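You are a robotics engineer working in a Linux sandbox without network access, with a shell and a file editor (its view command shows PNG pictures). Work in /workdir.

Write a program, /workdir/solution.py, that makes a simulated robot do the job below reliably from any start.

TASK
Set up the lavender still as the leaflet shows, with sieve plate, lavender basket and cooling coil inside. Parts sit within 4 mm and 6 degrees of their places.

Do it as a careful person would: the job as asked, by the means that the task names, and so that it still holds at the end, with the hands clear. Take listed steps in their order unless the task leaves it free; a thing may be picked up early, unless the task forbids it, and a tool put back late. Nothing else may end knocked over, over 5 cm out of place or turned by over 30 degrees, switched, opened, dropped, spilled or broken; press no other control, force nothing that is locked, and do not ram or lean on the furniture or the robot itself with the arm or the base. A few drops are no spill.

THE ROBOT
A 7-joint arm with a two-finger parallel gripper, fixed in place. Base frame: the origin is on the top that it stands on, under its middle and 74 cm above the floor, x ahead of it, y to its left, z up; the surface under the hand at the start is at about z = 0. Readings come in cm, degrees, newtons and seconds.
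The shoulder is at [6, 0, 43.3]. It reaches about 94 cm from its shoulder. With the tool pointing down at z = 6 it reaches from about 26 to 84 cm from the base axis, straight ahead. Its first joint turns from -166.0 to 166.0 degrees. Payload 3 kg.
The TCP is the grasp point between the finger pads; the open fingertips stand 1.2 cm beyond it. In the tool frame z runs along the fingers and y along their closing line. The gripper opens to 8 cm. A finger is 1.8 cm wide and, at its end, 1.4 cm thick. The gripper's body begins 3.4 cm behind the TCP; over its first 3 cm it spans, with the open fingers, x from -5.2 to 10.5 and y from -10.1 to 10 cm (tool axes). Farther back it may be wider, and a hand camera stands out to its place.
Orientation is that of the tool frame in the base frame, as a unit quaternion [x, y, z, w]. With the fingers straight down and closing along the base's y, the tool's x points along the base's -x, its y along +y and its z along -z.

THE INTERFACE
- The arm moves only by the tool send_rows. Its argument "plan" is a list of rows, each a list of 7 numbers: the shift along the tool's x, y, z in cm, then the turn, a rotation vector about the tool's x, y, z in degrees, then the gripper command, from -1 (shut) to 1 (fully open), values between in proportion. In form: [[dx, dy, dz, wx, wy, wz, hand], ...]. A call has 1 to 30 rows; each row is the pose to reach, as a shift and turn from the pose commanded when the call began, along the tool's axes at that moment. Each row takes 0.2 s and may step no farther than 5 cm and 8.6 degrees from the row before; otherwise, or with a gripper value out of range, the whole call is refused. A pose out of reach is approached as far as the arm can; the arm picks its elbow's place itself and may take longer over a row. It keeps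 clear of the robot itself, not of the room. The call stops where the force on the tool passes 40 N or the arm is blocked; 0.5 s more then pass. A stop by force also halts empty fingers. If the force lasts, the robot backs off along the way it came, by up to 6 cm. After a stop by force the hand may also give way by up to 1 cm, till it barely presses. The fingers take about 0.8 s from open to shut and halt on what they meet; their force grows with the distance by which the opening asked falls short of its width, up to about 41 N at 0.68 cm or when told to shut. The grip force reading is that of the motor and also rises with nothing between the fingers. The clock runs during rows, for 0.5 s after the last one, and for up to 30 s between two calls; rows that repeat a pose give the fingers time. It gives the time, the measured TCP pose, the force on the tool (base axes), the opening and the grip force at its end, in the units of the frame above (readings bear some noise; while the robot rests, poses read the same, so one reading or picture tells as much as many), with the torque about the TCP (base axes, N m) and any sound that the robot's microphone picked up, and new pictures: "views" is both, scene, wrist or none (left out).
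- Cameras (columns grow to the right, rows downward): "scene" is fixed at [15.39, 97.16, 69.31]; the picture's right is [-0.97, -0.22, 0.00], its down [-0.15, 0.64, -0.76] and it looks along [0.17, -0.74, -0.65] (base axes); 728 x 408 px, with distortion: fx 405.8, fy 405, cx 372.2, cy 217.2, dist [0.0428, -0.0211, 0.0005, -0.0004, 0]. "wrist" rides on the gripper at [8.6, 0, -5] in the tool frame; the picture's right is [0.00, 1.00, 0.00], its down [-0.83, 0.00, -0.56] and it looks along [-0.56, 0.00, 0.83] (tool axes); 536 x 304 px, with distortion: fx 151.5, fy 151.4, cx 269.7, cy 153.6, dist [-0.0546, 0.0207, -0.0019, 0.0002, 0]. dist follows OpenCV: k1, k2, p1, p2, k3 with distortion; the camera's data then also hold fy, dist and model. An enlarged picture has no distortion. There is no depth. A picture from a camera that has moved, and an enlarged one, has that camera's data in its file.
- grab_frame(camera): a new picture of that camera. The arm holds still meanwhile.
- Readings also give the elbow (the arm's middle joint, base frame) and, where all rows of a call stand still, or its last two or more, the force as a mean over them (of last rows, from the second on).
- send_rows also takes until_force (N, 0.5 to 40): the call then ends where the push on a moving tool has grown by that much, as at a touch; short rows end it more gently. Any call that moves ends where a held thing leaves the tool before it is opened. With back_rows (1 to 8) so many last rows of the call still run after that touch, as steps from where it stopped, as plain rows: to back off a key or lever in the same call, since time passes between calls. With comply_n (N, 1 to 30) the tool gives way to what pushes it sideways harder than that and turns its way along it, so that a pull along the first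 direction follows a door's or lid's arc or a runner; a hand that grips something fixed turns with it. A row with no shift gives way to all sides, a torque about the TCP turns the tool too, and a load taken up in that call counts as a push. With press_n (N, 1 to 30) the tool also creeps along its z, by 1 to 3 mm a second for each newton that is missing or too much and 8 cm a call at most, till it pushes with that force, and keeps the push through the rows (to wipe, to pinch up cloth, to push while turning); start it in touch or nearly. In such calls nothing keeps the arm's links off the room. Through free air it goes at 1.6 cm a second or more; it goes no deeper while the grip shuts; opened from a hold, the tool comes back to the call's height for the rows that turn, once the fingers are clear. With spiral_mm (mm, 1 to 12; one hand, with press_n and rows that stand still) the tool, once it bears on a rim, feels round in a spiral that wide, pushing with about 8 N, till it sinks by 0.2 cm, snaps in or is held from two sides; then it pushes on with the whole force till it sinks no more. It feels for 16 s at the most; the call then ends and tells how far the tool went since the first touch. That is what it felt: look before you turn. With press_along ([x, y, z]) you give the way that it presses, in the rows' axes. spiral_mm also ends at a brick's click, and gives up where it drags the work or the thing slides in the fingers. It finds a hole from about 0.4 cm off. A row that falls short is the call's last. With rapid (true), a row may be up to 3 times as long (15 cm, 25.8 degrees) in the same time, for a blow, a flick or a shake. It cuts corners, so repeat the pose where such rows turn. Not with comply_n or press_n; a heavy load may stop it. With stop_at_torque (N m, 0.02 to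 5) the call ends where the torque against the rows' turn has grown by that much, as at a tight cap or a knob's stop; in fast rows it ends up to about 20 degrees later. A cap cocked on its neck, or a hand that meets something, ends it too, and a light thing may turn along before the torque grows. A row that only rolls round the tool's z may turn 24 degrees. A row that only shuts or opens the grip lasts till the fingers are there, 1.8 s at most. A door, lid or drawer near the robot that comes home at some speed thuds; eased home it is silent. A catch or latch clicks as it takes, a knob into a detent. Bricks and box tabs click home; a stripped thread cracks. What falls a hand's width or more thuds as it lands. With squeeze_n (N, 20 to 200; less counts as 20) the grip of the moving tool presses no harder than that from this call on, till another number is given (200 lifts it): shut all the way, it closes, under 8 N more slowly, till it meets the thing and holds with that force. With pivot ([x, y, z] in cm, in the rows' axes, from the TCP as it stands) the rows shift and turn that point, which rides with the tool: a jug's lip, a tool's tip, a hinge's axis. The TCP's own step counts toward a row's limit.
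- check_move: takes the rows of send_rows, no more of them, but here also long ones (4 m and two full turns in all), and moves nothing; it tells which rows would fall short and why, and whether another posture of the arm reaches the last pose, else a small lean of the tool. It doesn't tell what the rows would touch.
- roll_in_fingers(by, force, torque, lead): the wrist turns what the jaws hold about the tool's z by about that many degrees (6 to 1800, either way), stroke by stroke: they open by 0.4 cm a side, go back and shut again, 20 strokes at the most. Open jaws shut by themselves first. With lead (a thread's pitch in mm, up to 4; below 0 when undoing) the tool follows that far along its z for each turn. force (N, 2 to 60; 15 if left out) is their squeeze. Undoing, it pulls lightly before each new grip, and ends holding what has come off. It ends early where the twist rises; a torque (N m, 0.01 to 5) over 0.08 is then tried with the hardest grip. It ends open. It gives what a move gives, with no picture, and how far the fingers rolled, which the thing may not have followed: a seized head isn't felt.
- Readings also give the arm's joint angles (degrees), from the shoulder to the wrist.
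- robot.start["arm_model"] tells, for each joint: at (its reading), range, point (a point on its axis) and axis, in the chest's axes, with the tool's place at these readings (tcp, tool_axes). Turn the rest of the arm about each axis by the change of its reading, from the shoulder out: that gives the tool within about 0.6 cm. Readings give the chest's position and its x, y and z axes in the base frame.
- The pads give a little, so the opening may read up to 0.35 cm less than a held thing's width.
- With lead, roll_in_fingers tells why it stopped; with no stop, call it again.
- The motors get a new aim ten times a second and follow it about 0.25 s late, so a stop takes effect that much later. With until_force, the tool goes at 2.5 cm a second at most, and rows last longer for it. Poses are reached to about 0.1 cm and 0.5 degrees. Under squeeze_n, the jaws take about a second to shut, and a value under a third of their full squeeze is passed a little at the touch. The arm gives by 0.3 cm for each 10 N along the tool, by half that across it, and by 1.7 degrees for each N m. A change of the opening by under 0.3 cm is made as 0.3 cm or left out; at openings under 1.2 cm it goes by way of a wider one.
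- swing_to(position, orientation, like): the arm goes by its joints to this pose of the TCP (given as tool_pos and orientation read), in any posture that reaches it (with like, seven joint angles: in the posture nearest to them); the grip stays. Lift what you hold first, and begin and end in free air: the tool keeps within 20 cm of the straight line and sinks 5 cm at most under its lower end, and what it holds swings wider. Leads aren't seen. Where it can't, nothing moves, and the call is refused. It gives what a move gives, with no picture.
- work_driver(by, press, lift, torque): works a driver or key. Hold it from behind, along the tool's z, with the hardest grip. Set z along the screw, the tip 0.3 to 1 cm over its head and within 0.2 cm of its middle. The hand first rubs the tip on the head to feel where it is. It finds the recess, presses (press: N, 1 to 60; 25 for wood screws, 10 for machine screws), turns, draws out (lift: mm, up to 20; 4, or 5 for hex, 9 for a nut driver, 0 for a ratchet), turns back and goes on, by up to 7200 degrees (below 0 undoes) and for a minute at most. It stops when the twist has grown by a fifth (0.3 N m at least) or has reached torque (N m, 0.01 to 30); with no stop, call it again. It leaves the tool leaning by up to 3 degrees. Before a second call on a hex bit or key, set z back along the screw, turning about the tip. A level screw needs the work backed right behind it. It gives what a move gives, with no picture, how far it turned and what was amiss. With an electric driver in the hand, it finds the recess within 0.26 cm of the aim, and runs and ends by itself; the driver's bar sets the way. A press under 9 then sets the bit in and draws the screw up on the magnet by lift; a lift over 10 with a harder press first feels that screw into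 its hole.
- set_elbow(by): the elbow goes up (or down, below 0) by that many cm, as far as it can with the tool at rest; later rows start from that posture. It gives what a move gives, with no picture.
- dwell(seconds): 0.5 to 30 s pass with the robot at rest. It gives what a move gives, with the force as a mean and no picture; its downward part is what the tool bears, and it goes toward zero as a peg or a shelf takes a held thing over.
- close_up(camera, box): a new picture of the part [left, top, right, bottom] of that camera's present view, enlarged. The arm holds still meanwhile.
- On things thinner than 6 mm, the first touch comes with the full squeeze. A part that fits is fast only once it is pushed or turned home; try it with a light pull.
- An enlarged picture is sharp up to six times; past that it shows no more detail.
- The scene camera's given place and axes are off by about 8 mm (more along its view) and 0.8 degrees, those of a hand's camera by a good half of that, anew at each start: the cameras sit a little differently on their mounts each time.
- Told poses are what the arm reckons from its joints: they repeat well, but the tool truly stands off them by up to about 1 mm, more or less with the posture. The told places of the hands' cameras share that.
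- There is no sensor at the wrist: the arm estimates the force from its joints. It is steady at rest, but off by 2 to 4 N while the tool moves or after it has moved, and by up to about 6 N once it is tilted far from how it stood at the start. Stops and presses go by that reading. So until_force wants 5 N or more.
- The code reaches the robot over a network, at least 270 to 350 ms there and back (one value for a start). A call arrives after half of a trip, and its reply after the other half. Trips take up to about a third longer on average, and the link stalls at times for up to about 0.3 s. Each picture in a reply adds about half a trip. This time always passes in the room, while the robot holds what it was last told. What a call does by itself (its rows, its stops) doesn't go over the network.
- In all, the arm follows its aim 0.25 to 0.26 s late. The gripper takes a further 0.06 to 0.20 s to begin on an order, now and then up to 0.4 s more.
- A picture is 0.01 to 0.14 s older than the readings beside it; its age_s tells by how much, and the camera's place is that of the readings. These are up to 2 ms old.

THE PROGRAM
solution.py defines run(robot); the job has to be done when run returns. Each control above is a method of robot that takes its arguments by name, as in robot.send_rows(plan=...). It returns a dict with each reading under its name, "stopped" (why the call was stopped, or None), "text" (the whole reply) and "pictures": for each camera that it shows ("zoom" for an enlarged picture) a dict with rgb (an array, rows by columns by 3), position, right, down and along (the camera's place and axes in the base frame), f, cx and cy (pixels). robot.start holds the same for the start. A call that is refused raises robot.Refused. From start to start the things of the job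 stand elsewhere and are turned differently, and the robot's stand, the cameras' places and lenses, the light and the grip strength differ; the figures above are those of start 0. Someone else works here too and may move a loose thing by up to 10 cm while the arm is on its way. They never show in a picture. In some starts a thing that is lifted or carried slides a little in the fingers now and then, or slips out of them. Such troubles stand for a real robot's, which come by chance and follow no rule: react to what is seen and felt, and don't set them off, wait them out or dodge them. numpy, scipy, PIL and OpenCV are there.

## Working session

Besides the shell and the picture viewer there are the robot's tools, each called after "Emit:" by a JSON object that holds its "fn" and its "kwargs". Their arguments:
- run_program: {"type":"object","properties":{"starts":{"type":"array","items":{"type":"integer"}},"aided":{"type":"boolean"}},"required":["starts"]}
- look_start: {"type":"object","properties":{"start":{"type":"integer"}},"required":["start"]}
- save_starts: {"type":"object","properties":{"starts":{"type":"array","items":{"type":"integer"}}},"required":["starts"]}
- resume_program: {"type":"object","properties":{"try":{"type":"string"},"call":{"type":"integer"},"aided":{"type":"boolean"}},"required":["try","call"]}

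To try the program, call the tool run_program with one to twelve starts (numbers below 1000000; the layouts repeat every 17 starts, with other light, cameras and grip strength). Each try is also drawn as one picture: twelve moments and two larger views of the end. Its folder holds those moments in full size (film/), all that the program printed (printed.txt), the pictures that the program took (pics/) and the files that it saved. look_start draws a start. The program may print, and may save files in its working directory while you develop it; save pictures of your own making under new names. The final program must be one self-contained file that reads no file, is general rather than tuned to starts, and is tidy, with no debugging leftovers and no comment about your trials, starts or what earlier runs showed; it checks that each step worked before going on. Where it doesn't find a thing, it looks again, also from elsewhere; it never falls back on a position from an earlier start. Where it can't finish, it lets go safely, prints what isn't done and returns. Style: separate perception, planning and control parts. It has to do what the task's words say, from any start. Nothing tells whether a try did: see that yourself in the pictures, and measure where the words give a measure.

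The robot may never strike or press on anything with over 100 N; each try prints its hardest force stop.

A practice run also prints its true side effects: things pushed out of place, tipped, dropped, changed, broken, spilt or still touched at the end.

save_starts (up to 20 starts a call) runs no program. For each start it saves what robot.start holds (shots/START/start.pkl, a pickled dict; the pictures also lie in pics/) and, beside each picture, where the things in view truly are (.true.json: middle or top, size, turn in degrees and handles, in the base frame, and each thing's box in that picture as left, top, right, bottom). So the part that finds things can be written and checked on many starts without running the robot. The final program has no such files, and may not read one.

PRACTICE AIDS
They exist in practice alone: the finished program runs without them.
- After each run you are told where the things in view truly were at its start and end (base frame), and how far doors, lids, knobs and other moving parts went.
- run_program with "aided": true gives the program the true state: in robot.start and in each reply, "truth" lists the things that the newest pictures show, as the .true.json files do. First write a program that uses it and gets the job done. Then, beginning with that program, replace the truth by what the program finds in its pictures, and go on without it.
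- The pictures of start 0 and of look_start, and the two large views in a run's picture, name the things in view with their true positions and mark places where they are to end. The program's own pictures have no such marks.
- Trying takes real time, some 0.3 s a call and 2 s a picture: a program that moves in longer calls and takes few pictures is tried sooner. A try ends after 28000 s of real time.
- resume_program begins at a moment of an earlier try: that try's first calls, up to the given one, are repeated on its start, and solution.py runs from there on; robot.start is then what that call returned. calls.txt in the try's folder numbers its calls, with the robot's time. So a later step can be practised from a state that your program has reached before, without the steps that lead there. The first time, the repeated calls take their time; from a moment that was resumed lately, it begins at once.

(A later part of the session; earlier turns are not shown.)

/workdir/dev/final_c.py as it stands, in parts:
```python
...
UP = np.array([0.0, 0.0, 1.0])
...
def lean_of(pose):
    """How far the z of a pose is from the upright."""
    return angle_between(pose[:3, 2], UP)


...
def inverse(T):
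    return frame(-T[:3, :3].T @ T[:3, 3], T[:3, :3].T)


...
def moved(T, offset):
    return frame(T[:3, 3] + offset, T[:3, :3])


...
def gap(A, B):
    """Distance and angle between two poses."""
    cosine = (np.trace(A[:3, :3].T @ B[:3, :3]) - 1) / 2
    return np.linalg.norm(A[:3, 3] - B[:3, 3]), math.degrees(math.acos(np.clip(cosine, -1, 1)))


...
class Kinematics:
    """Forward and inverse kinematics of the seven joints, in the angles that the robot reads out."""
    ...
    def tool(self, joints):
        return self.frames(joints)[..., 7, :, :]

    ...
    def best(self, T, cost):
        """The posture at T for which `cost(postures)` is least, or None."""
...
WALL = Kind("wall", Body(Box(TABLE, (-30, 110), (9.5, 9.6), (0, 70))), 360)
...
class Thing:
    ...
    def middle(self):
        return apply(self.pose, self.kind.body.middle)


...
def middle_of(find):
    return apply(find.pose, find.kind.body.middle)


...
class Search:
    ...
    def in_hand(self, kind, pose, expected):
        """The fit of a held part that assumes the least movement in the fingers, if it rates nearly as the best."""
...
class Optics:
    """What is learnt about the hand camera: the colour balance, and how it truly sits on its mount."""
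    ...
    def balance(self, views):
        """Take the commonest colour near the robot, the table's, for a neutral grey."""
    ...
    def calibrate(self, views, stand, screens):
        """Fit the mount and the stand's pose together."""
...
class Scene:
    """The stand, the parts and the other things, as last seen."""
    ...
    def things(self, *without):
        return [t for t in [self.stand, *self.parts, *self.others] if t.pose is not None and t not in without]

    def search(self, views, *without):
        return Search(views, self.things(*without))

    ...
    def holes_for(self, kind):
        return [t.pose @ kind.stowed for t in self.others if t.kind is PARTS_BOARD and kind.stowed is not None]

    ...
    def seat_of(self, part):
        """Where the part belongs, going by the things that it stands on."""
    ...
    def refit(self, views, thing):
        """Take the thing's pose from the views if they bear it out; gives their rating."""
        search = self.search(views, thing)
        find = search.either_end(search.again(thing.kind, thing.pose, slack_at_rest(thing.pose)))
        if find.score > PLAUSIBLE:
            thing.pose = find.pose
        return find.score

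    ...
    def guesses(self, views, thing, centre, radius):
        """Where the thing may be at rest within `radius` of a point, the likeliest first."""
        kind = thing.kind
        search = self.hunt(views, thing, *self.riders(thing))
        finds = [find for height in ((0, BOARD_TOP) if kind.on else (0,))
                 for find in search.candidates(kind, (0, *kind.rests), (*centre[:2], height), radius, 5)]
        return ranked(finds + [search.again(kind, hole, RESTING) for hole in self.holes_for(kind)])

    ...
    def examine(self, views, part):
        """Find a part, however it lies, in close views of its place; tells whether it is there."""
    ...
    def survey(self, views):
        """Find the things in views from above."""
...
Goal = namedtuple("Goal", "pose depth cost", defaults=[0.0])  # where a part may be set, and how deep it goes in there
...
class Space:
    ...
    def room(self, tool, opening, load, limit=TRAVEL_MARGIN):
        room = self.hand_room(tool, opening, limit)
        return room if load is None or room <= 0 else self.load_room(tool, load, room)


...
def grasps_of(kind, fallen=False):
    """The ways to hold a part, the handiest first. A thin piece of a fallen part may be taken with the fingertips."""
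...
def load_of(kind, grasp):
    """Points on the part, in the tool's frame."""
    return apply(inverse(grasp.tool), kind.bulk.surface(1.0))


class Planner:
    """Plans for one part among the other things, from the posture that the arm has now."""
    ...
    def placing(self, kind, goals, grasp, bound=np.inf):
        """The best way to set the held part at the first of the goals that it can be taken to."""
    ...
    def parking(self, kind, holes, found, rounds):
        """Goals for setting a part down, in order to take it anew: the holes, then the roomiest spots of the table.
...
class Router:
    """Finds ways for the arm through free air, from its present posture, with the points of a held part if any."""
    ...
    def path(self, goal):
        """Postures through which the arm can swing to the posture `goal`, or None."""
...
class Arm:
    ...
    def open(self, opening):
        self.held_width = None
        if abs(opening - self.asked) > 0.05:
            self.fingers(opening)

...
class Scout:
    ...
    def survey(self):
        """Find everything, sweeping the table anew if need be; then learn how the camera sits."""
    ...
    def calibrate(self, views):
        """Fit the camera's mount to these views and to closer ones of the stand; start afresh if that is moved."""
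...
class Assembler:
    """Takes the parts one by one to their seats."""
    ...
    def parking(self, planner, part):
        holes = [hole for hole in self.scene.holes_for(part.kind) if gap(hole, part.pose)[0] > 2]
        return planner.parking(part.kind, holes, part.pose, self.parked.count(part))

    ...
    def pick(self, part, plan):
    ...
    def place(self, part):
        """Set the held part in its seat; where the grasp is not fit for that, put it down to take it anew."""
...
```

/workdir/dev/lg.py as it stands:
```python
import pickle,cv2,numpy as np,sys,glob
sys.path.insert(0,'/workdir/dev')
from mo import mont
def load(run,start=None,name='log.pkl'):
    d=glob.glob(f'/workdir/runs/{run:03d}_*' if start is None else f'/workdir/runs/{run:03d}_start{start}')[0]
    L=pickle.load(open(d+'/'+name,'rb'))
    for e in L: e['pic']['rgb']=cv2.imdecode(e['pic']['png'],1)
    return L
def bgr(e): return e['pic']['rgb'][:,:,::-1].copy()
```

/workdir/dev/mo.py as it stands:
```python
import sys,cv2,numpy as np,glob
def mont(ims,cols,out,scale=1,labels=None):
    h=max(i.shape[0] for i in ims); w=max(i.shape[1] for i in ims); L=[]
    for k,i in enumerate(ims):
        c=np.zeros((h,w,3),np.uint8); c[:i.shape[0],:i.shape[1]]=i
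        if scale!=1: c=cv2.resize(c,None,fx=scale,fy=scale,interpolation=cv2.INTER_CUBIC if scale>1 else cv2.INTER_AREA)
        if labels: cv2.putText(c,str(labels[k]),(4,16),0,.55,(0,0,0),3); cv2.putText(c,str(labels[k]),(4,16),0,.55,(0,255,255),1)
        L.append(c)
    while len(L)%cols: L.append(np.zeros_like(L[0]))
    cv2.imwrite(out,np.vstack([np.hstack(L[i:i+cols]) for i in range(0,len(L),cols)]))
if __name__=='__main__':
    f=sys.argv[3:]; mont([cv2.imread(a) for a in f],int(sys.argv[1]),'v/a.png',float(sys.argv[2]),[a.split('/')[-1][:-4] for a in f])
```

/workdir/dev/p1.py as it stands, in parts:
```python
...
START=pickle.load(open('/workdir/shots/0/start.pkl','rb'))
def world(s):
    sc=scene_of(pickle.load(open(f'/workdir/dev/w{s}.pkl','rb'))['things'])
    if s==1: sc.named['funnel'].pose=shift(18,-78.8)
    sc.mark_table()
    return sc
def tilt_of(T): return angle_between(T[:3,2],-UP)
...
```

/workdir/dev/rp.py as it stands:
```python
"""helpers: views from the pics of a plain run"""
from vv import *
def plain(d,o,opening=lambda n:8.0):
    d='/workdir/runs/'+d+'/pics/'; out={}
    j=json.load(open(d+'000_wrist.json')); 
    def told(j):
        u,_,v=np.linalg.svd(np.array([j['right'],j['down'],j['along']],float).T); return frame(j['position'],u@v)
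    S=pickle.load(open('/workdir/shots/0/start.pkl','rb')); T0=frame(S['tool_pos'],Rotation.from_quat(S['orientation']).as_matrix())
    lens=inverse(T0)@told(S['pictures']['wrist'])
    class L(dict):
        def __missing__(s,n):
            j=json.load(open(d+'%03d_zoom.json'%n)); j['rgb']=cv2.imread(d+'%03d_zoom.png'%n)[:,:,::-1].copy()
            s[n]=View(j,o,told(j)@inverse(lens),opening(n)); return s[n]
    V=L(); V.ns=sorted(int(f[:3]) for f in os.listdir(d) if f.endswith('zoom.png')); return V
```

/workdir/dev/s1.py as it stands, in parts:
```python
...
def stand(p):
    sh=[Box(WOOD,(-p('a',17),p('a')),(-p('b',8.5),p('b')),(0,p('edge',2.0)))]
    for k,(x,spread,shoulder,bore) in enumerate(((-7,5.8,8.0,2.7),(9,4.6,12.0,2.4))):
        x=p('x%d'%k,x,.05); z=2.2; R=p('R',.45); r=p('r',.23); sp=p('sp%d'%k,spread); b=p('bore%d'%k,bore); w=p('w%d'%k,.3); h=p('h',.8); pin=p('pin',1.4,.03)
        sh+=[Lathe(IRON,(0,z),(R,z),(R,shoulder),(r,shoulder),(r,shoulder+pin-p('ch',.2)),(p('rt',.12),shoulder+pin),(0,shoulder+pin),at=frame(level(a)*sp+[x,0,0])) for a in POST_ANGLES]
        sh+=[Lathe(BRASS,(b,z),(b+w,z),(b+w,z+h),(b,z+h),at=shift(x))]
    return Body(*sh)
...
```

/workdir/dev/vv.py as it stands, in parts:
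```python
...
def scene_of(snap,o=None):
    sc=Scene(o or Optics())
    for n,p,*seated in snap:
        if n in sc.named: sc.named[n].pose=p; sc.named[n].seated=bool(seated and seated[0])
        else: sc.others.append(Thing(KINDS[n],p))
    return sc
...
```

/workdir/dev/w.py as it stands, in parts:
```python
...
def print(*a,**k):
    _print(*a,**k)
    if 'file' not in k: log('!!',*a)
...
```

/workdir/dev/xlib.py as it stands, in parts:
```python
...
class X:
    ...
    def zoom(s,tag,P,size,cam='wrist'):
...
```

View /workdir/v/a.png

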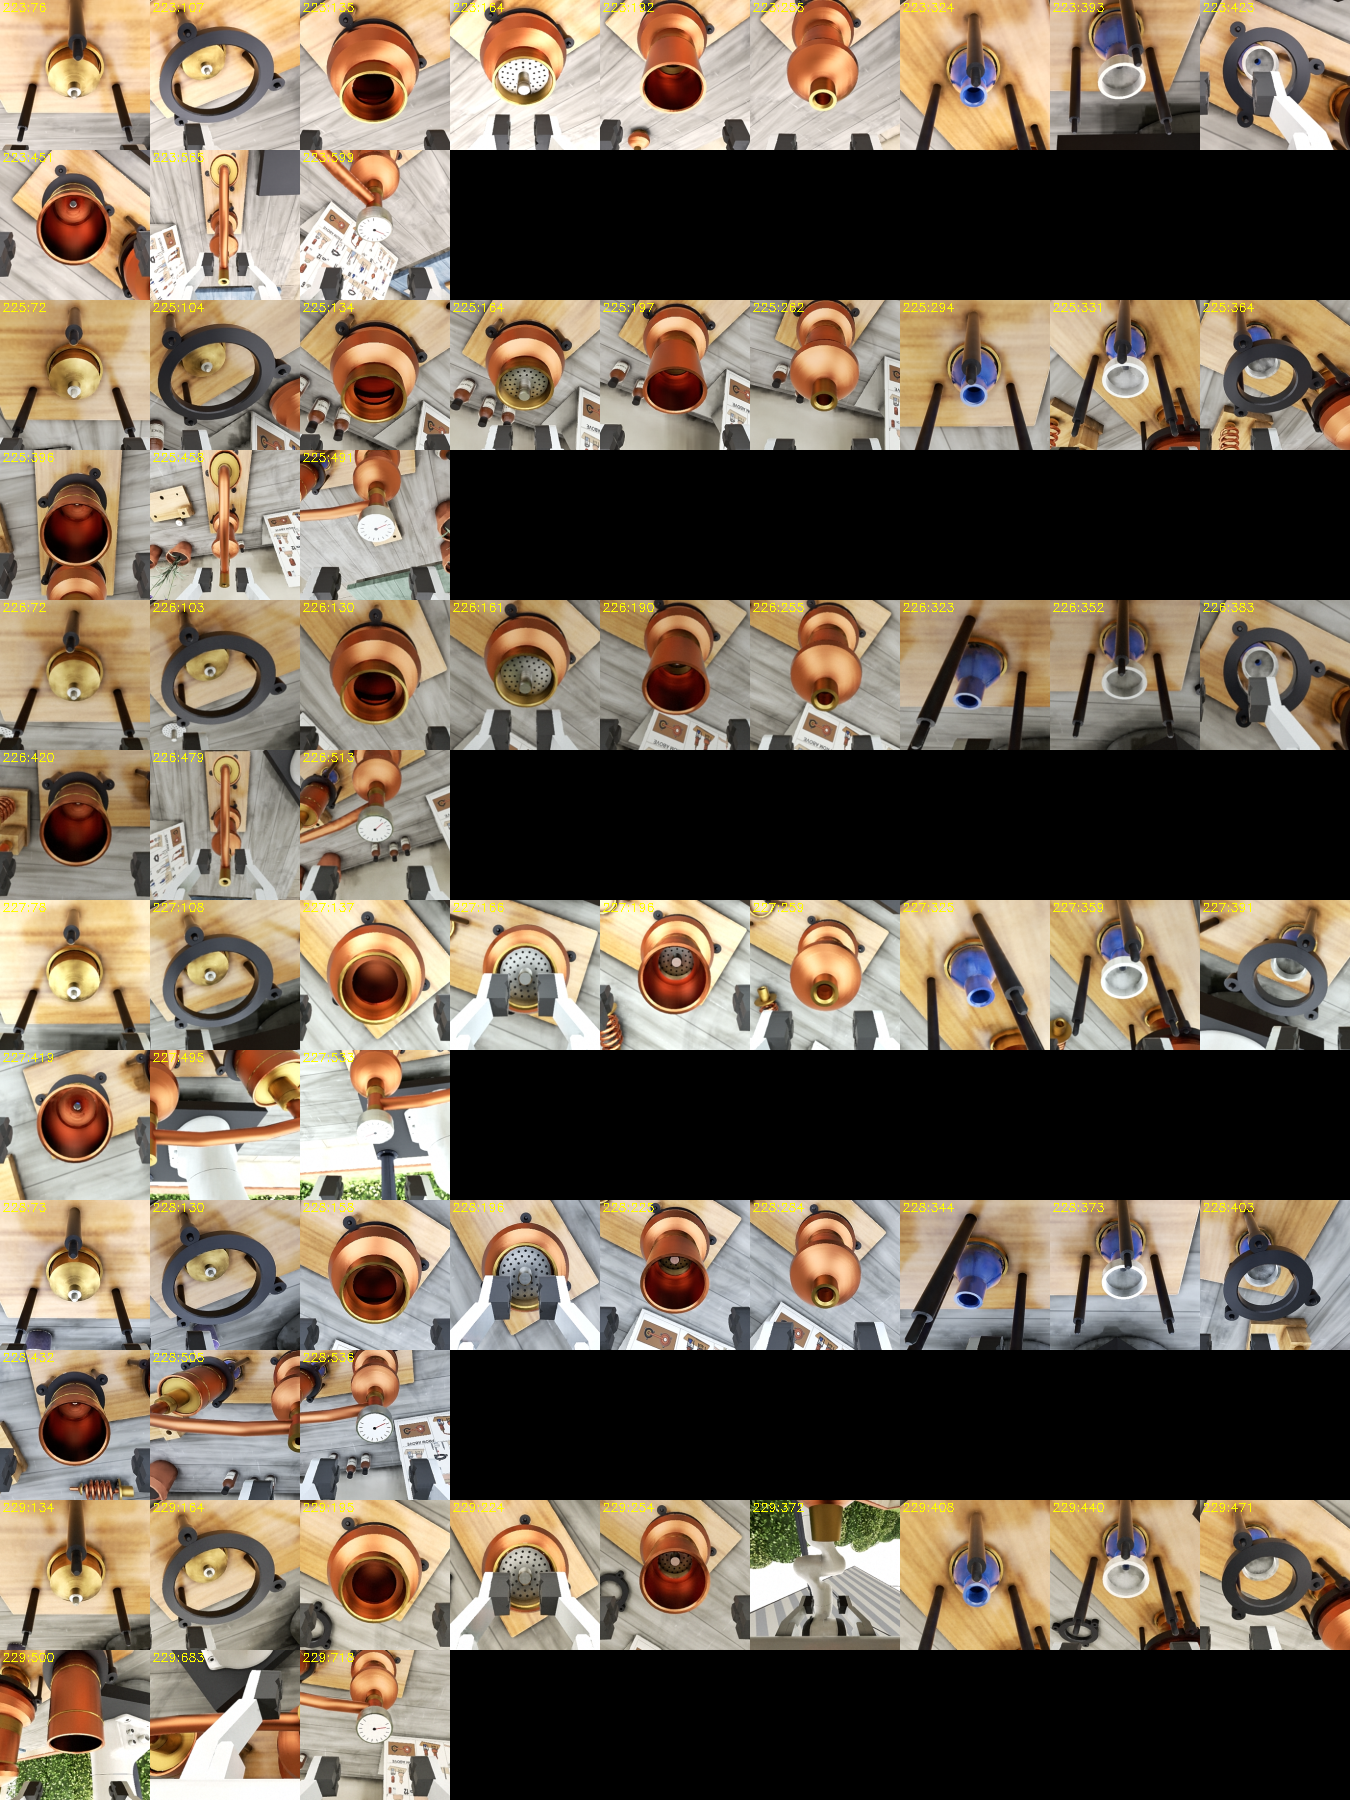

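View /workdir/v/b.png

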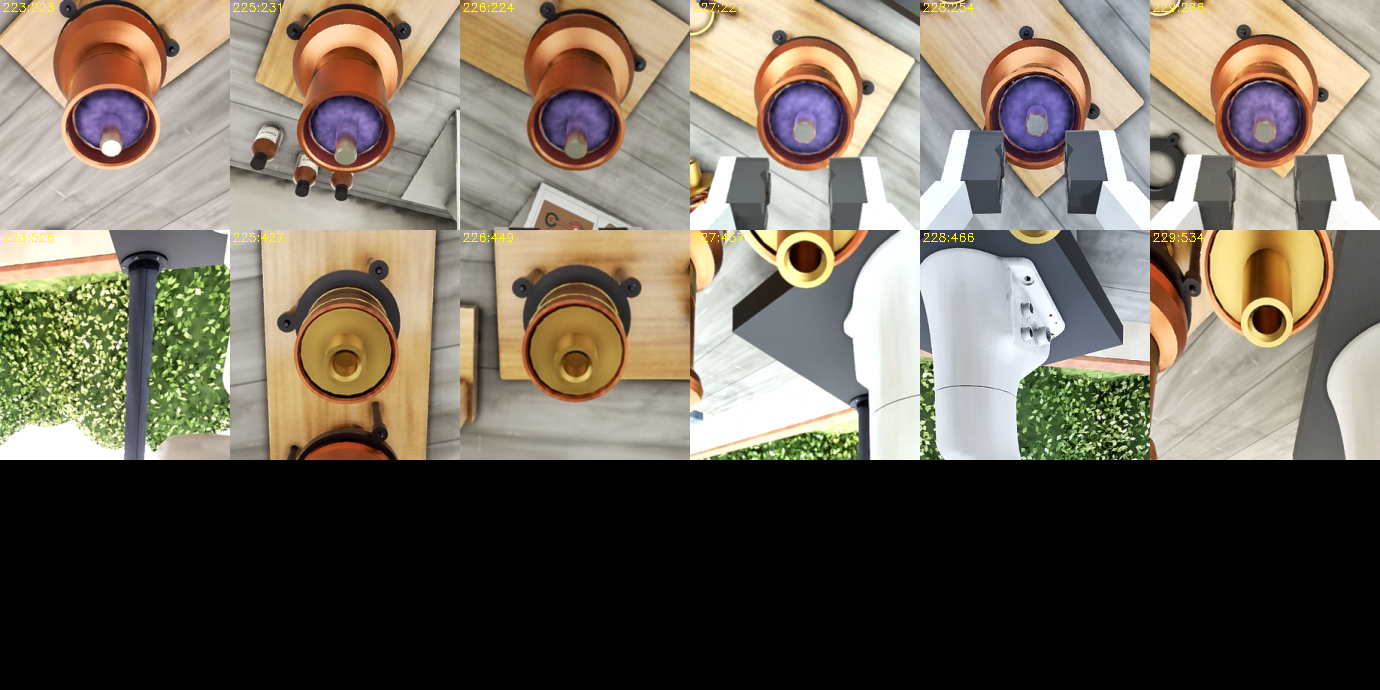

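View /workdir/runs/048_start229/film.png

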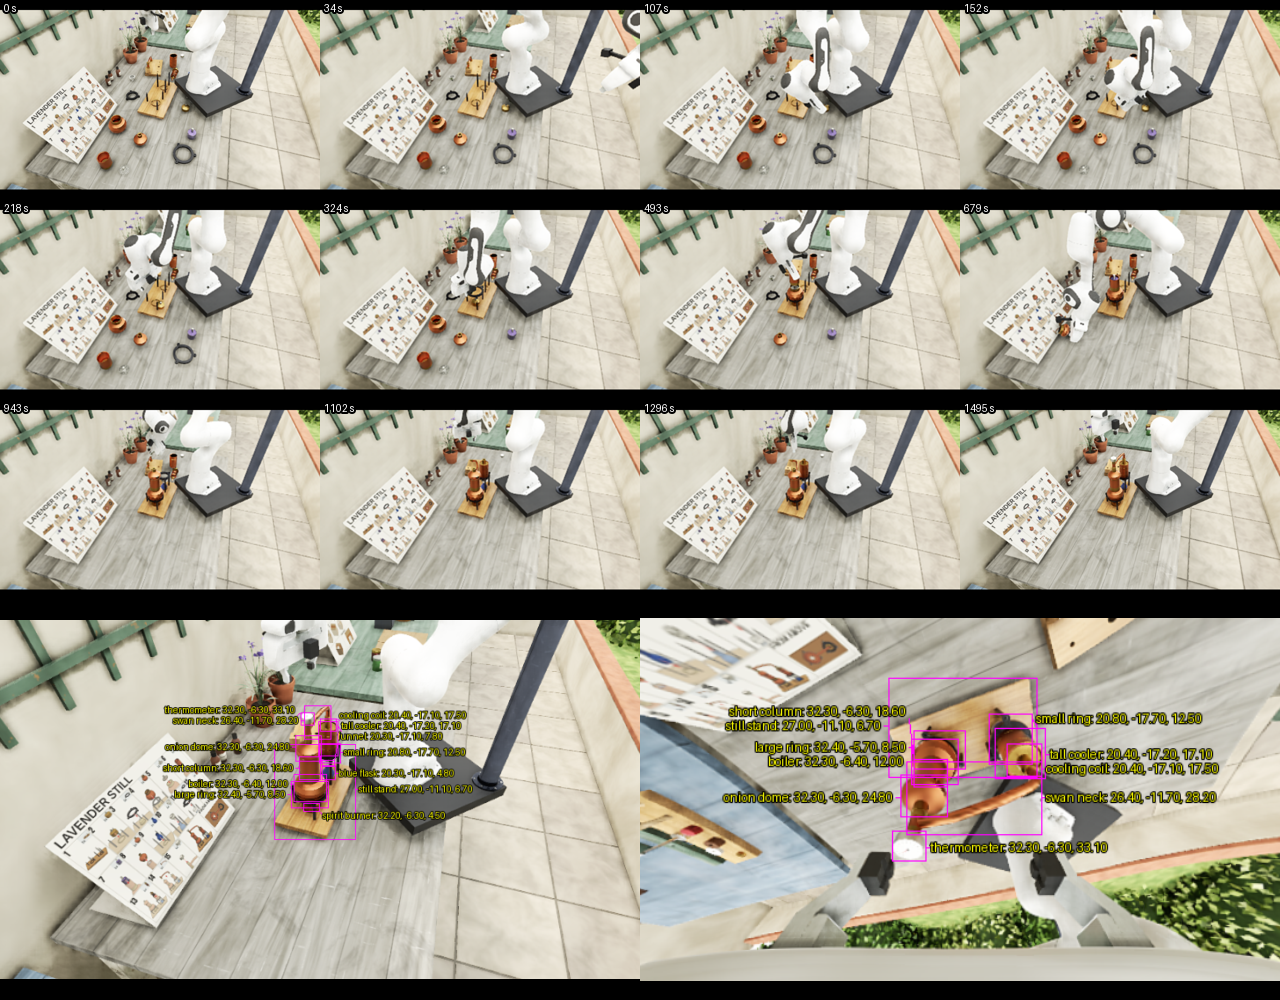

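```bash
cd /workdir && sed -n '43,112p' runs/048_start229/calls.txt | awk '{printf "%s:%s:%s ", $1,$2,$4}'; echo; echo; sed -n '535,690p' runs/048_start229/calls.txt | awk '{printf "%s:%s:%s ", $1,$2,$4}'; echo; ls runs/048_start229/pics | head -5; ls runs/048_start229/pics | wc -l; cat runs/048_start229/pics/020_zoom.json; cat runs/0*_start212/printed.txt runs/027_start42/printed.txt runs/033_start161/printed.txt | head -40
```

```text
43:104.2:swing_to 44:107.4:swing_to 45:107.8:close_up 46:108.5:close_up 47:109.1:check_move 48:117.7:swing_to 49:118.1:close_up 50:118.8:close_up 51:119.3:check_move 52:128.0:swing_to 53:128.5:close_up 54:129.0:close_up 55:129.6:check_move 56:138.3:send_rows 57:139.8:swing_to 58:140.2:close_up 59:141.0:close_up 60:141.6:check_move 61:151.8:swing_to 62:155.0:swing_to 63:155.3:close_up 64:155.9:close_up 65:156.5:check_move 66:161.6:send_rows 67:161.9:close_up 68:163.2:send_rows 69:163.5:check_move 70:165.4:send_rows 71:166.9:send_rows 72:169.0:send_rows 73:171.7:send_rows 74:172.1:close_up 75:175.0:swing_to 76:177.4:send_rows 77:179.5:swing_to 78:181.3:send_rows 79:181.7:close_up 80:185.2:swing_to 81:188.7:swing_to 82:189.1:close_up 83:192.3:swing_to 84:195.3:swing_to 85:195.7:close_up 86:198.0:swing_to 87:198.4:close_up 88:201.8:swing_to 89:205.1:swing_to 90:205.4:close_up 91:208.3:swing_to 92:210.9:swing_to 93:211.2:close_up 94:214.0:swing_to 95:214.4:close_up 96:217.9:swing_to 97:221.2:swing_to 98:221.6:close_up 99:224.7:swing_to 100:227.6:swing_to 101:227.9:close_up 102:242.0:send_rows 103:244.5:swing_to 104:247.0:swing_to 105:247.3:close_up 106:248.1:close_up 107:248.7:check_move 108:252.6:send_rows 109:252.9:close_up 110:254.2:send_rows 111:254.6:check_move 112:256.7:send_rows 

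535:1051.6:send_rows 536:1053.3:swing_to 537:1055.1:swing_to 538:1055.5:close_up 539:1056.1:close_up 540:1056.7:check_move 541:1062.5:send_rows 542:1062.8:close_up 543:1063.4:check_move 544:1066.3:send_rows 545:1067.8:send_rows 546:1070.4:send_rows 547:1072.6:send_rows 548:1075.1:send_rows 549:1079.4:send_rows 550:1081.0:swing_to 551:1084.0:swing_to 552:1087.1:swing_to 553:1089.0:send_rows 554:1089.4:close_up 555:1091.3:swing_to 556:1093.3:swing_to 557:1093.6:close_up 558:1095.5:swing_to 559:1098.7:swing_to 560:1101.9:swing_to 561:1102.3:close_up 562:1134.0:swing_to 563:1136.1:swing_to 564:1138.2:swing_to 565:1138.6:close_up 566:1141.8:swing_to 567:1144.8:swing_to 568:1145.2:close_up 569:1147.8:swing_to 570:1150.3:swing_to 571:1150.7:close_up 572:1162.6:send_rows 573:1164.4:swing_to 574:1166.2:swing_to 575:1166.6:close_up 576:1167.2:close_up 577:1167.8:check_move 578:1172.1:send_rows 579:1172.4:close_up 580:1173.1:check_move 581:1174.3:send_rows 582:1174.7:check_move 583:1176.5:send_rows 584:1178.0:send_rows 585:1180.1:send_rows 586:1182.6:send_rows 587:1183.0:close_up 588:1189.7:close_up 589:1198.0:close_up 590:1205.9:close_up 591:1213.6:close_up 592:1221.1:close_up 593:1228.4:close_up 594:1235.0:close_up 595:1241.6:close_up 596:1247.9:close_up 597:1254.6:close_up 598:1260.8:close_up 599:1267.1:close_up 600:1268.5:send_rows 601:1271.0:send_rows 602:1273.3:send_rows 603:1274.6:send_rows 604:1276.7:send_rows 605:1277.1:close_up 606:1281.6:send_rows 607:1284.9:swing_to 608:1288.1:swing_to 609:1289.8:send_rows 610:1290.1:close_up 611:1292.1:swing_to 612:1292.5:close_up 613:1295.8:swing_to 614:1298.8:swing_to 615:1299.2:close_up 616:1308.6:send_rows 617:1311.5:swing_to 618:1314.5:swing_to 619:1314.9:close_up 620:1315.4:close_up 621:1316.1:check_move 622:1320.3:send_rows 623:1320.7:close_up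 624:1322.1:send_rows 625:1322.5:check_move 626:1324.6:send_rows 627:1325.9:send_rows 628:1327.8:send_rows 629:1330.4:send_rows 630:1330.8:close_up 631:1334.0:swing_to 632:1334.4:close_up 633:1336.1:close_up 634:1337.4:send_rows 635:1337.7:check_move 636:1339.4:send_rows 637:1339.7:close_up 638:1342.7:send_rows 639:1343.1:close_up 640:1344.7:send_rows 641:1346.7:send_rows 642:1347.1:close_up 643:1349.6:send_rows 644:1352.8:swing_to 645:1354.8:send_rows 646:1355.3:close_up 647:1358.0:swing_to 648:1358.4:close_up 649:1361.1:swing_to 650:1363.5:swing_to 651:1363.8:close_up 652:1370.0:send_rows 653:1372.0:swing_to 654:1372.3:close_up 655:1373.0:close_up 656:1373.6:check_move 657:1380.5:send_rows 658:1382.9:send_rows 659:1383.3:close_up 660:1384.5:send_rows 661:1384.9:check_move 662:1387.0:send_rows 663:1388.5:send_rows 664:1390.3:send_rows 665:1397.2:send_rows 666:1399.5:send_rows 667:1399.8:close_up 668:1403.2:swing_to 669:1406.1:swing_to 670:1407.7:swing_to 671:1408.1:close_up 672:1408.9:close_up 673:1410.1:send_rows 674:1410.5:check_move 675:1412.2:send_rows 676:1412.6:close_up 677:1417.0:send_rows 678:1417.4:close_up 679:1419.0:send_rows 680:1421.5:send_rows 681:1421.8:close_up 682:1423.8:send_rows 683:1424.1:close_up 684:1429.0:swing_to 685:1430.9:swing_to 686:1433.0:swing_to 687:1434.6:swing_to 688:1436.1:send_rows 689:1436.5:close_up 690:1437.1:close_up 
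000_scene.json
000_scene.png
000_wrist.json
000_wrist.png
003_zoom.json
478
spirit burner: the hand's way is blocked
spirit burner: the hand's way is blocked
spirit burner: the hand's way is blocked
funnel: it has left the fingers
funnel: there is no way to get at it
funnel: there is no way to get at it
funnel: there is no way to get at it
funnel: there is no way to get at it
funnel: there is no way to get at it
funnel: there is no way to get at it
funnel: there is no way to get at it
funnel: there is no way to get at it
funnel: there is no way to get at it
funnel: there is no way to get at it
funnel: there is no way to get at it
funnel: there is no way to get at it
funnel: there is no way to get at it
funnel: there is no way to get at it
funnel: there is no way to get at it
funnel: there is no way to get at it
funnel: there is no way to get at it
funnel: there is no way to get at it
Stopped: the funnel could not be seated.
Not in place: funnel, small ring, tall cooler, cooling coil, swan neck, thermometer.
funnel: it had to be pushed to where the hand has room
funnel: it had to be put down tilted, and may have settled otherwise
spirit burner: the hand's way is blocked
spirit burner: the hand's way is blocked
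spirit burner: the hand's way is blocked
lavender basket: it is not under the hand
The still is set up.
spirit burner: the hand's way is blocked
spirit burner: the hand's way is blocked
spirit burner: the hand's way is blocked
spirit burner: the hand's way is blocked
small ring: the hand's way is blocked
The still is set up.cat: runs/048_start229/pics/020_zoom.json: No such file or directory
```

```bash
cd /workdir/dev && cat p1.py | head -40; python3 - <<'E'
import cv2,glob
from lg import mont
d='/workdir/runs/048_start229/'
calls=[l.split()[-1] for l in open(d+'calls.txt') if l.strip()]
pics=sorted(glob.glob(d+'pics/*zoom.png'),key=lambda p:int(p.split('/')[-1].split('_')[0]))
idx={n+1:pics[k] for k,n in enumerate(i for i,c in enumerate(calls) if c=='close_up')}
ns=[542,565,568,571,575,579,587,599,605,630,642,667]
print([idx[n][-12:] for n in ns])
mont([cv2.imread(idx[n]) for n in ns],3,'/workdir/v/a.png',0.9,ns)
E
```

```text
from vv import *
START=pickle.load(open('/workdir/shots/0/start.pkl','rb'))
def world(s):
    sc=scene_of(pickle.load(open(f'/workdir/dev/w{s}.pkl','rb'))['things'])
    if s==1: sc.named['funnel'].pose=shift(18,-78.8)
    sc.mark_table()
    return sc
def tilt_of(T): return angle_between(T[:3,2],-UP)
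if __name__=='__main__':
  K=Kinematics(START); D={}
  for s in map(int,sys.argv[1:]):
    sc=world(s); q=np.array(START['joint angles'],float); out=[]; T0=time.time()
    for part in sc.parts:
      for attempt in range(4):
        t0=time.time(); k=part.kind; g=sc.seat_of(part); depth=sc.depth_of(part); P=Planner(K,sc.things(part),sc.table,q); tag=''
        plan=P.transfer(k,part.pose,depth,[Goal(g,k.depth)])
        if plan is None or not attempt and P.regrasp_pays(k,plan,[Goal(g,k.depth)]):
            other=P.transfer(k,part.pose,depth,P.parking(k,[h for h in sc.holes_for(k) if gap(h,part.pose)[0]>2],part.middle))
            if other: tag='PARK '; plan=other
        t1=time.time()
        if plan is None:
            push=P.nudge(k,part.pose); out.append(k.name+' NOPLAN %.0f+%.0fs %s'%(t1-t0,time.time()-t1,push and (push.tool[:3,3],push.way,tilt_of(push.tool))))
            if push: part.pose=push.outcome; continue
            part.pose=g; break
        D.setdefault(k.name,[]).append('%.1f/%.0f'%(plan.grasp.tool[2,3],angle_between(plan.grasp.tool[:3,2],-UP)))
        a=Router(Space(K,sc.things()),q,plan.pick.opening,None).path(plan.pick.joints)
        low=K.nearest(moved(plan.pick.pose@plan.grasp.tool,plan.pick.route.loaded),plan.pick.joints)
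        b=Router(Space(K,sc.things(part)),low,plan.grasp.width,load_of(k,plan.grasp)).path(plan.place.joints)
        q=K.nearest(moved(plan.place.pose@plan.grasp.tool,plan.place.route.empty),plan.place.joints); part.pose=plan.place.pose
        if tag or not a or not b or plan.pick.cost+plan.place.cost>9 or time.time()-t0>12: out.append('%s%s c%.0f(%.0f %.0f) t%.0f,%.0f p%s%s %.0f+%.0fs'%(tag,k.name.split()[-1][:6],plan.cost,plan.pick.cost,plan.place.cost,tilt_of(plan.pick.pose@plan.grasp.tool),tilt_of(plan.place.pose@plan.grasp.tool),len(a) if a else 'NONE',len(b) if b else 'NONE',t1-t0,time.time()-t1))
        if not tag: break
    print(s,'%.0fs'%(time.time()-T0),' | '.join(out),flush=True)
  if 0:
    for n,v in D.items(): print(n,' '.join(v))
['592_zoom.png', '616_zoom.png', '619_zoom.png', '622_zoom.png', '627_zoom.png', '631_zoom.png', '639_zoom.png', '652_zoom.png', '658_zoom.png', '684_zoom.png', '696_zoom.png', '722_zoom.png']
```

View /workdir/v/a.png

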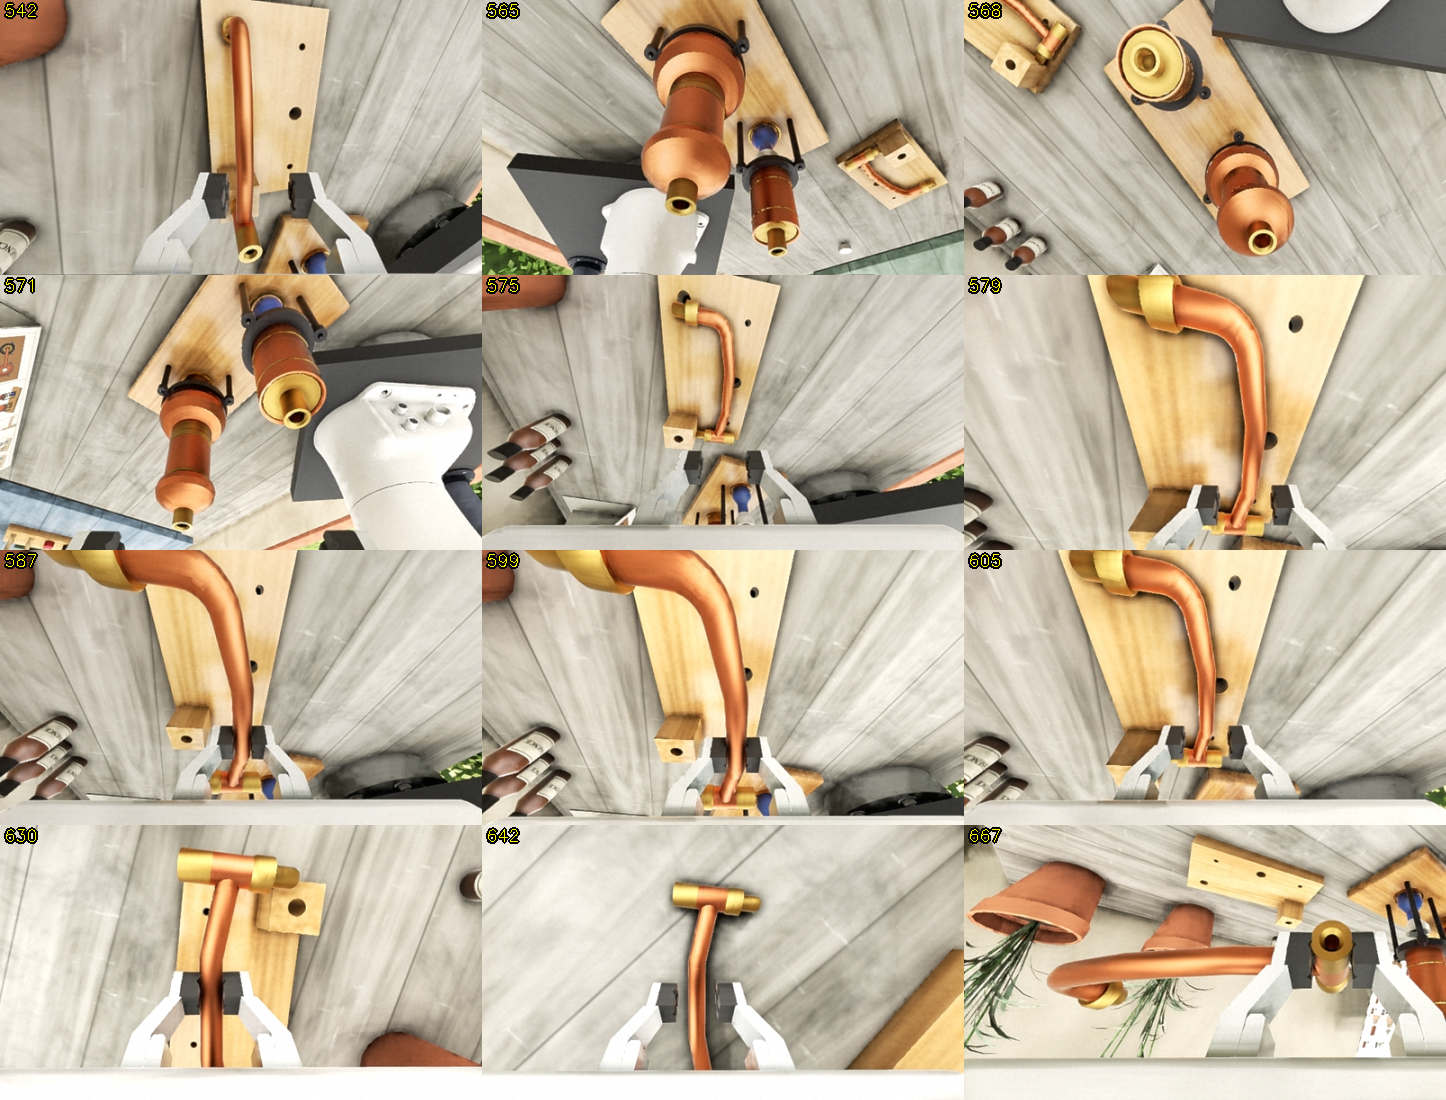

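```bash
cd /workdir/dev && cat > a3.py <<'E'
from p1 import *
from rp import plain
sc=world(8); o=sc.optics
V=plain('048_start229',o,lambda n: 1.2 if n>=639 else 4.0 if n>=627 else 8.0)
sv=[V[n] for n in V.ns[:16]]; o.balance(sv); 
o.calibrate([V[n] for n in V.ns[:20]],sc.stand,sc.search(sv,sc.stand).screens); print(o.mount[:3,3],sc.stand.middle)
for p in sc.parts[:12]: p.pose=sc.seat_of(p); p.seated=True
sw=sc.named['swan neck']; ns=[n for n in V.ns if 603<=n<=613]; print(ns)
g=sc.guesses([V[n] for n in ns],sw,sw.middle,14); print([(round(f.score,2),middle_of(f)) for f in g[:3]])
sw.pose=g[0].pose; print(sc.examine([V[n] for n in ns],sw), sw.middle, lean_of(sw.pose))
print(sc.refit([V[631]],sw),sw.middle)
K=Kinematics(START)
q=K.best(V[622].tool,K.strain)
class Sc:
    failed=[]
    def planner(s,*w): return Planner(K,sc.things(*w),sc.table,q,s.failed)
A=Assembler.__new__(Assembler); A.scene=sc; A.scout=Sc(); A.parked=[]
plan=A.plan(sw); print('plan',plan.cost,(plan.pick.pose@plan.grasp.tool)[:3,3],plan.pick.route,tilt_of(plan.pick.pose@plan.grasp.tool),plan.pick.joints.round(), 'place',plan.place.pose[:3,3])
for n in (627,631,639): print(n,V[n].tool[:3,3],tilt_of(V[n].tool),V[n].tool[:3,0])
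pickle.dump(dict(things=[(t.name,t.pose,t.seated) for t in sc.things()],mount=o.mount,gain=o.gain,plan=(plan.grasp.tool,plan.grasp.width,plan.pick.joints),table=sc.table),open('a3.pkl','wb'))
E
OMP_NUM_THREADS=1 python3 a3.py
```

```text
[-0.01  0.27 -0.06] [ 27.12 -11.04   6.7 ]
[604, 607, 612]
[(np.float64(0.31), array([ 15.74, -43.84,   3.23])), (np.float64(0.09), array([ 12.09, -42.2 ,   3.17])), (np.float64(0.08), array([ 15.36, -35.18,   3.21]))]
True [ 15.36 -43.4    3.04] 95.04511327474937
0.3678692472565408 [ 15.4  -43.4    2.85]
plan 15.044169206519875 [ 16.55 -34.42   3.59] Route(mouth=array([0. , 0. , 2.5]), loaded=array([-1.05, -7.53, 17.71]), empty=array([-1.05, -7.53, 17.71])) 16.96447655232634 [-72.  10.  -3. 141. -12.  44. -30.] place [ 46.01 -32.86   1.  ]
627 [ 14.12 -41.36  14.14] 2.827635046725366 [-0.4  -0.91  0.05]
631 [ 14.14 -41.43   6.11] 2.4356185799958365 [-0.42 -0.91  0.04]
639 [ 14.03 -41.01  10.17] 2.7898250835758454 [-0.49 -0.87  0.05]
```

```bash
cd /workdir/dev && cat > a4.py <<'E'
from p1 import *
from rp import plain
D=pickle.load(open('a3.pkl','rb')); sc=scene_of(D['things']); o=sc.optics; o.mount,o.gain=D['mount'],D['gain']; sc.table=D['table']
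V=plain('048_start229',o,lambda n: 1.2 if n>=639 else 4.0 if n>=627 else 8.0)
sw=sc.named['swan neck']; K=Kinematics(START); T=V[639].tool; k=sw.kind
spot=moved(T,V[631].tool[:3,3]-2.5*UP-T[:3,3]); rel=inverse(sw.pose)@spot
G=min(grasps_of(k,True),key=lambda g: gap(g.tool,rel)[0]+gap(g.tool,rel)[1]/10); print('nearest grasp',gap(G.tool,rel),G.cost)
f=sc.search([V[639]],sw).in_hand(k,T@inverse(G.tool),0.4); print(f.score,gap(f.pose,T@inverse(G.tool)))
act=G._replace(tool=inverse(f.pose)@T); print('actual vs intended',gap(act.tool,G.tool))
q=K.best(T,K.strain); print(q.round())
failed=[]
for i in range(4):
    P=Planner(K,sc.things(sw),sc.table,q,failed)
    for name,g in (('intended',G),('actual',act)):
        v=P.placing(k,[Goal(sc.seat_of(sw),k.depth)],g) or P.placing(k,P.parking(k,sc.holes_for(k),f.pose,0),g)
        if v is None: print(name,'none'); continue
        load=load_of(k,act); R=Router(P.space,q,1.2,load); t=time.time()
        print(name,v.pose[:3,3],'tilt %.0f'%tilt_of(v.pose@g.tool),'room here %.2f arm %.2f'%(R.room_here,R.arm_room_here),'goal room %.2f'%P.space.room(K.tool(v.joints),1.2,load),'path',R.path(v.joints) is not None,'%.0fs'%(time.time()-t))
    failed.append(v.pose@g.tool)
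E
OMP_NUM_THREADS=1 python3 a4.py
```

```text
nearest grasp (np.float64(0.4378697535159702), 5.659599828437296) 13.491666666666667
0.3337998704414771 (np.float64(0.32330029353645345), 6.238976842752796e-05)
actual vs intended (np.float64(0.3232939871220281), 6.238976842752796e-05)
[ -74.   26.   -5.  150.   -4.    3. -135.]
intended [ 33.89 -21.84   1.  ] tilt 8 room here 2.00 arm 2.00 goal room 2.00 path True 0s
actual [ 33.89 -21.84   1.  ] tilt 8 room here 2.00 arm 2.00 goal room 2.00 path True 0s
intended [ 27.53 -28.84   1.  ] tilt 8 room here 2.00 arm 2.00 goal room 2.00 path True 0s
actual [ 27.53 -28.84   1.  ] tilt 8 room here 2.00 arm 2.00 goal room 2.00 path True 0s
intended [ 30.41 -37.86   1.  ] tilt 8 room here 2.00 arm 2.00 goal room 2.00 path True 0s
actual [ 30.41 -37.86   1.  ] tilt 8 room here 2.00 arm 2.00 goal room 2.00 path True 0s
intended [ 39.65 -39.86   1.  ] tilt 8 room here 2.00 arm 2.00 goal room 2.00 path True 0s
actual [ 39.65 -39.86   1.  ] tilt 8 room here 2.00 arm 2.00 goal room 2.00 path True 0s
```

```bash
cd /workdir/dev && cat > a5.py <<'E'
from p1 import *
from rp import plain
o=Optics(); sc=Scene(o)
V=plain('048_start229',o,lambda n: 1.2 if n>=639 else 4.0 if n>=627 else 8.0)
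sv=[V[n] for n in V.ns[:17]]; o.balance(sv); sc.survey(sv)
al=[V[n] for n in V.ns[:21]]
o.calibrate(al,sc.stand,sc.search(al,sc.stand).screens)
for t in sc.things(sc.stand):
    if t.kind is not WALL: sc.refit(sv,t)
print([(t.name,t.middle.round(1).tolist()) for t in sc.others])
print([(t.name,t.middle.round(1).tolist()) for t in world(8).others])
for p in sc.parts[:12]: p.pose=sc.seat_of(p); p.seated=True
sw=sc.named['swan neck']; ns=[604,607,612]
sw.pose=sc.guesses([V[n] for n in ns],sw,sw.middle,14)[0].pose; print(sc.examine([V[n] for n in ns],sw), sw.middle, lean_of(sw.pose))
K=Kinematics(START); print(K.low,K.high)
q=K.best(V[622].tool,K.strain)
class Sc:
    failed=[]
    def planner(s,*w): return Planner(K,sc.things(*w),sc.table,q,s.failed)
A=Assembler.__new__(Assembler); A.scene=sc; A.scout=Sc(); A.parked=[]
plan=A.plan(sw); print('plan',plan.cost,(plan.pick.pose@plan.grasp.tool)[:3,3],plan.pick.route,tilt_of(plan.pick.pose@plan.grasp.tool),plan.pick.joints.round(), 'place',plan.place.pose[:3,3])
print(sc.refit([V[631]],sw),sw.middle)
pickle.dump(dict(things=[(t.name,t.pose,t.seated) for t in sc.things()],mount=o.mount,gain=o.gain,table=sc.table),open('a3.pkl','wb'))
E
OMP_NUM_THREADS=1 python3 a5.py; OMP_NUM_THREADS=1 python3 a4.py
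```

```text
[('parts board', [14.7, -44.5, 2.9]), ('leaflet', [74.1, -8.4, 13.2]), ('wall', [54.8, -45.1, 34.9]), ('oil phial', [52.9, -41.2, 4.0]), ('oil phial', [49.7, -45.8, 4.0]), ('oil phial', [43.0, -48.3, 4.0]), ('lavender plant', [26.6, -62.7, 5.1]), ('lavender plant', [12.2, -76.5, 5.2])]
[('parts board', [14.3, -44.4, 2.9]), ('leaflet', [73.9, -8.6, 13.3]), ('wall', [54.3, -45.4, 34.9]), ('oil phial', [52.6, -41.4, 4.0]), ('oil phial', [49.4, -46.0, 4.0]), ('oil phial', [42.7, -48.5, 4.0]), ('lavender plant', [26.4, -63.2, 5.2])]
True [ 15.37 -43.4    3.02] 94.91967591557024
[-164.  -99. -164.    6. -164.  -33. -209.] [164.  99. 164. 174. 164. 179. 119.]
plan 18.15001004273684 [ 16.79 -34.56   3.6 ] Route(mouth=array([0. , 0. , 2.5]), loaded=array([ 0. ,  0. , 17.5]), empty=array([ 0. ,  0. , 17.5])) 15.153880208705196 [-65.   1.  -6. 154. -12.  39. -25.] place [  2.95 -30.28   1.  ]
0.366278342908504 [ 15.36 -43.41   2.85]
nearest grasp (np.float64(0.4576749568779135), 5.668914367372705) 13.491666666666667
0.33332235572650254 (np.float64(0.35393944139080996), 6.800241437795132e-05)
actual vs intended (np.float64(0.35393662364552364), 6.799169436300681e-05)
[ -74.   26.   -5.  150.   -4.    3. -135.]
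intended [  2.95 -30.28   1.  ] tilt 8 room here 2.00 arm 2.00 goal room 2.00 path True 0s
actual [  2.95 -30.28   1.  ] tilt 8 room here 2.00 arm 2.00 goal room 2.00 path True 0s
intended [ -6.46 -29.25   1.  ] tilt 8 room here 2.00 arm 2.00 goal room 2.00 path True 0s
actual [ -6.46 -29.25   1.  ] tilt 8 room here 2.00 arm 2.00 goal room 2.00 path True 0s
intended [-12.05 -36.88   1.  ] tilt 8 room here 2.00 arm 2.00 goal room 2.00 path True 0s
actual [-12.05 -36.88   1.  ] tilt 8 room here 2.00 arm 2.00 goal room 2.00 path True 0s
intended [ -8.25 -45.54   1.  ] tilt 8 room here 2.00 arm 2.00 goal room 2.00 path True 0s
actual [ -8.25 -45.54   1.  ] tilt 8 room here 2.00 arm 2.00 goal room 2.00 path True 0s
```

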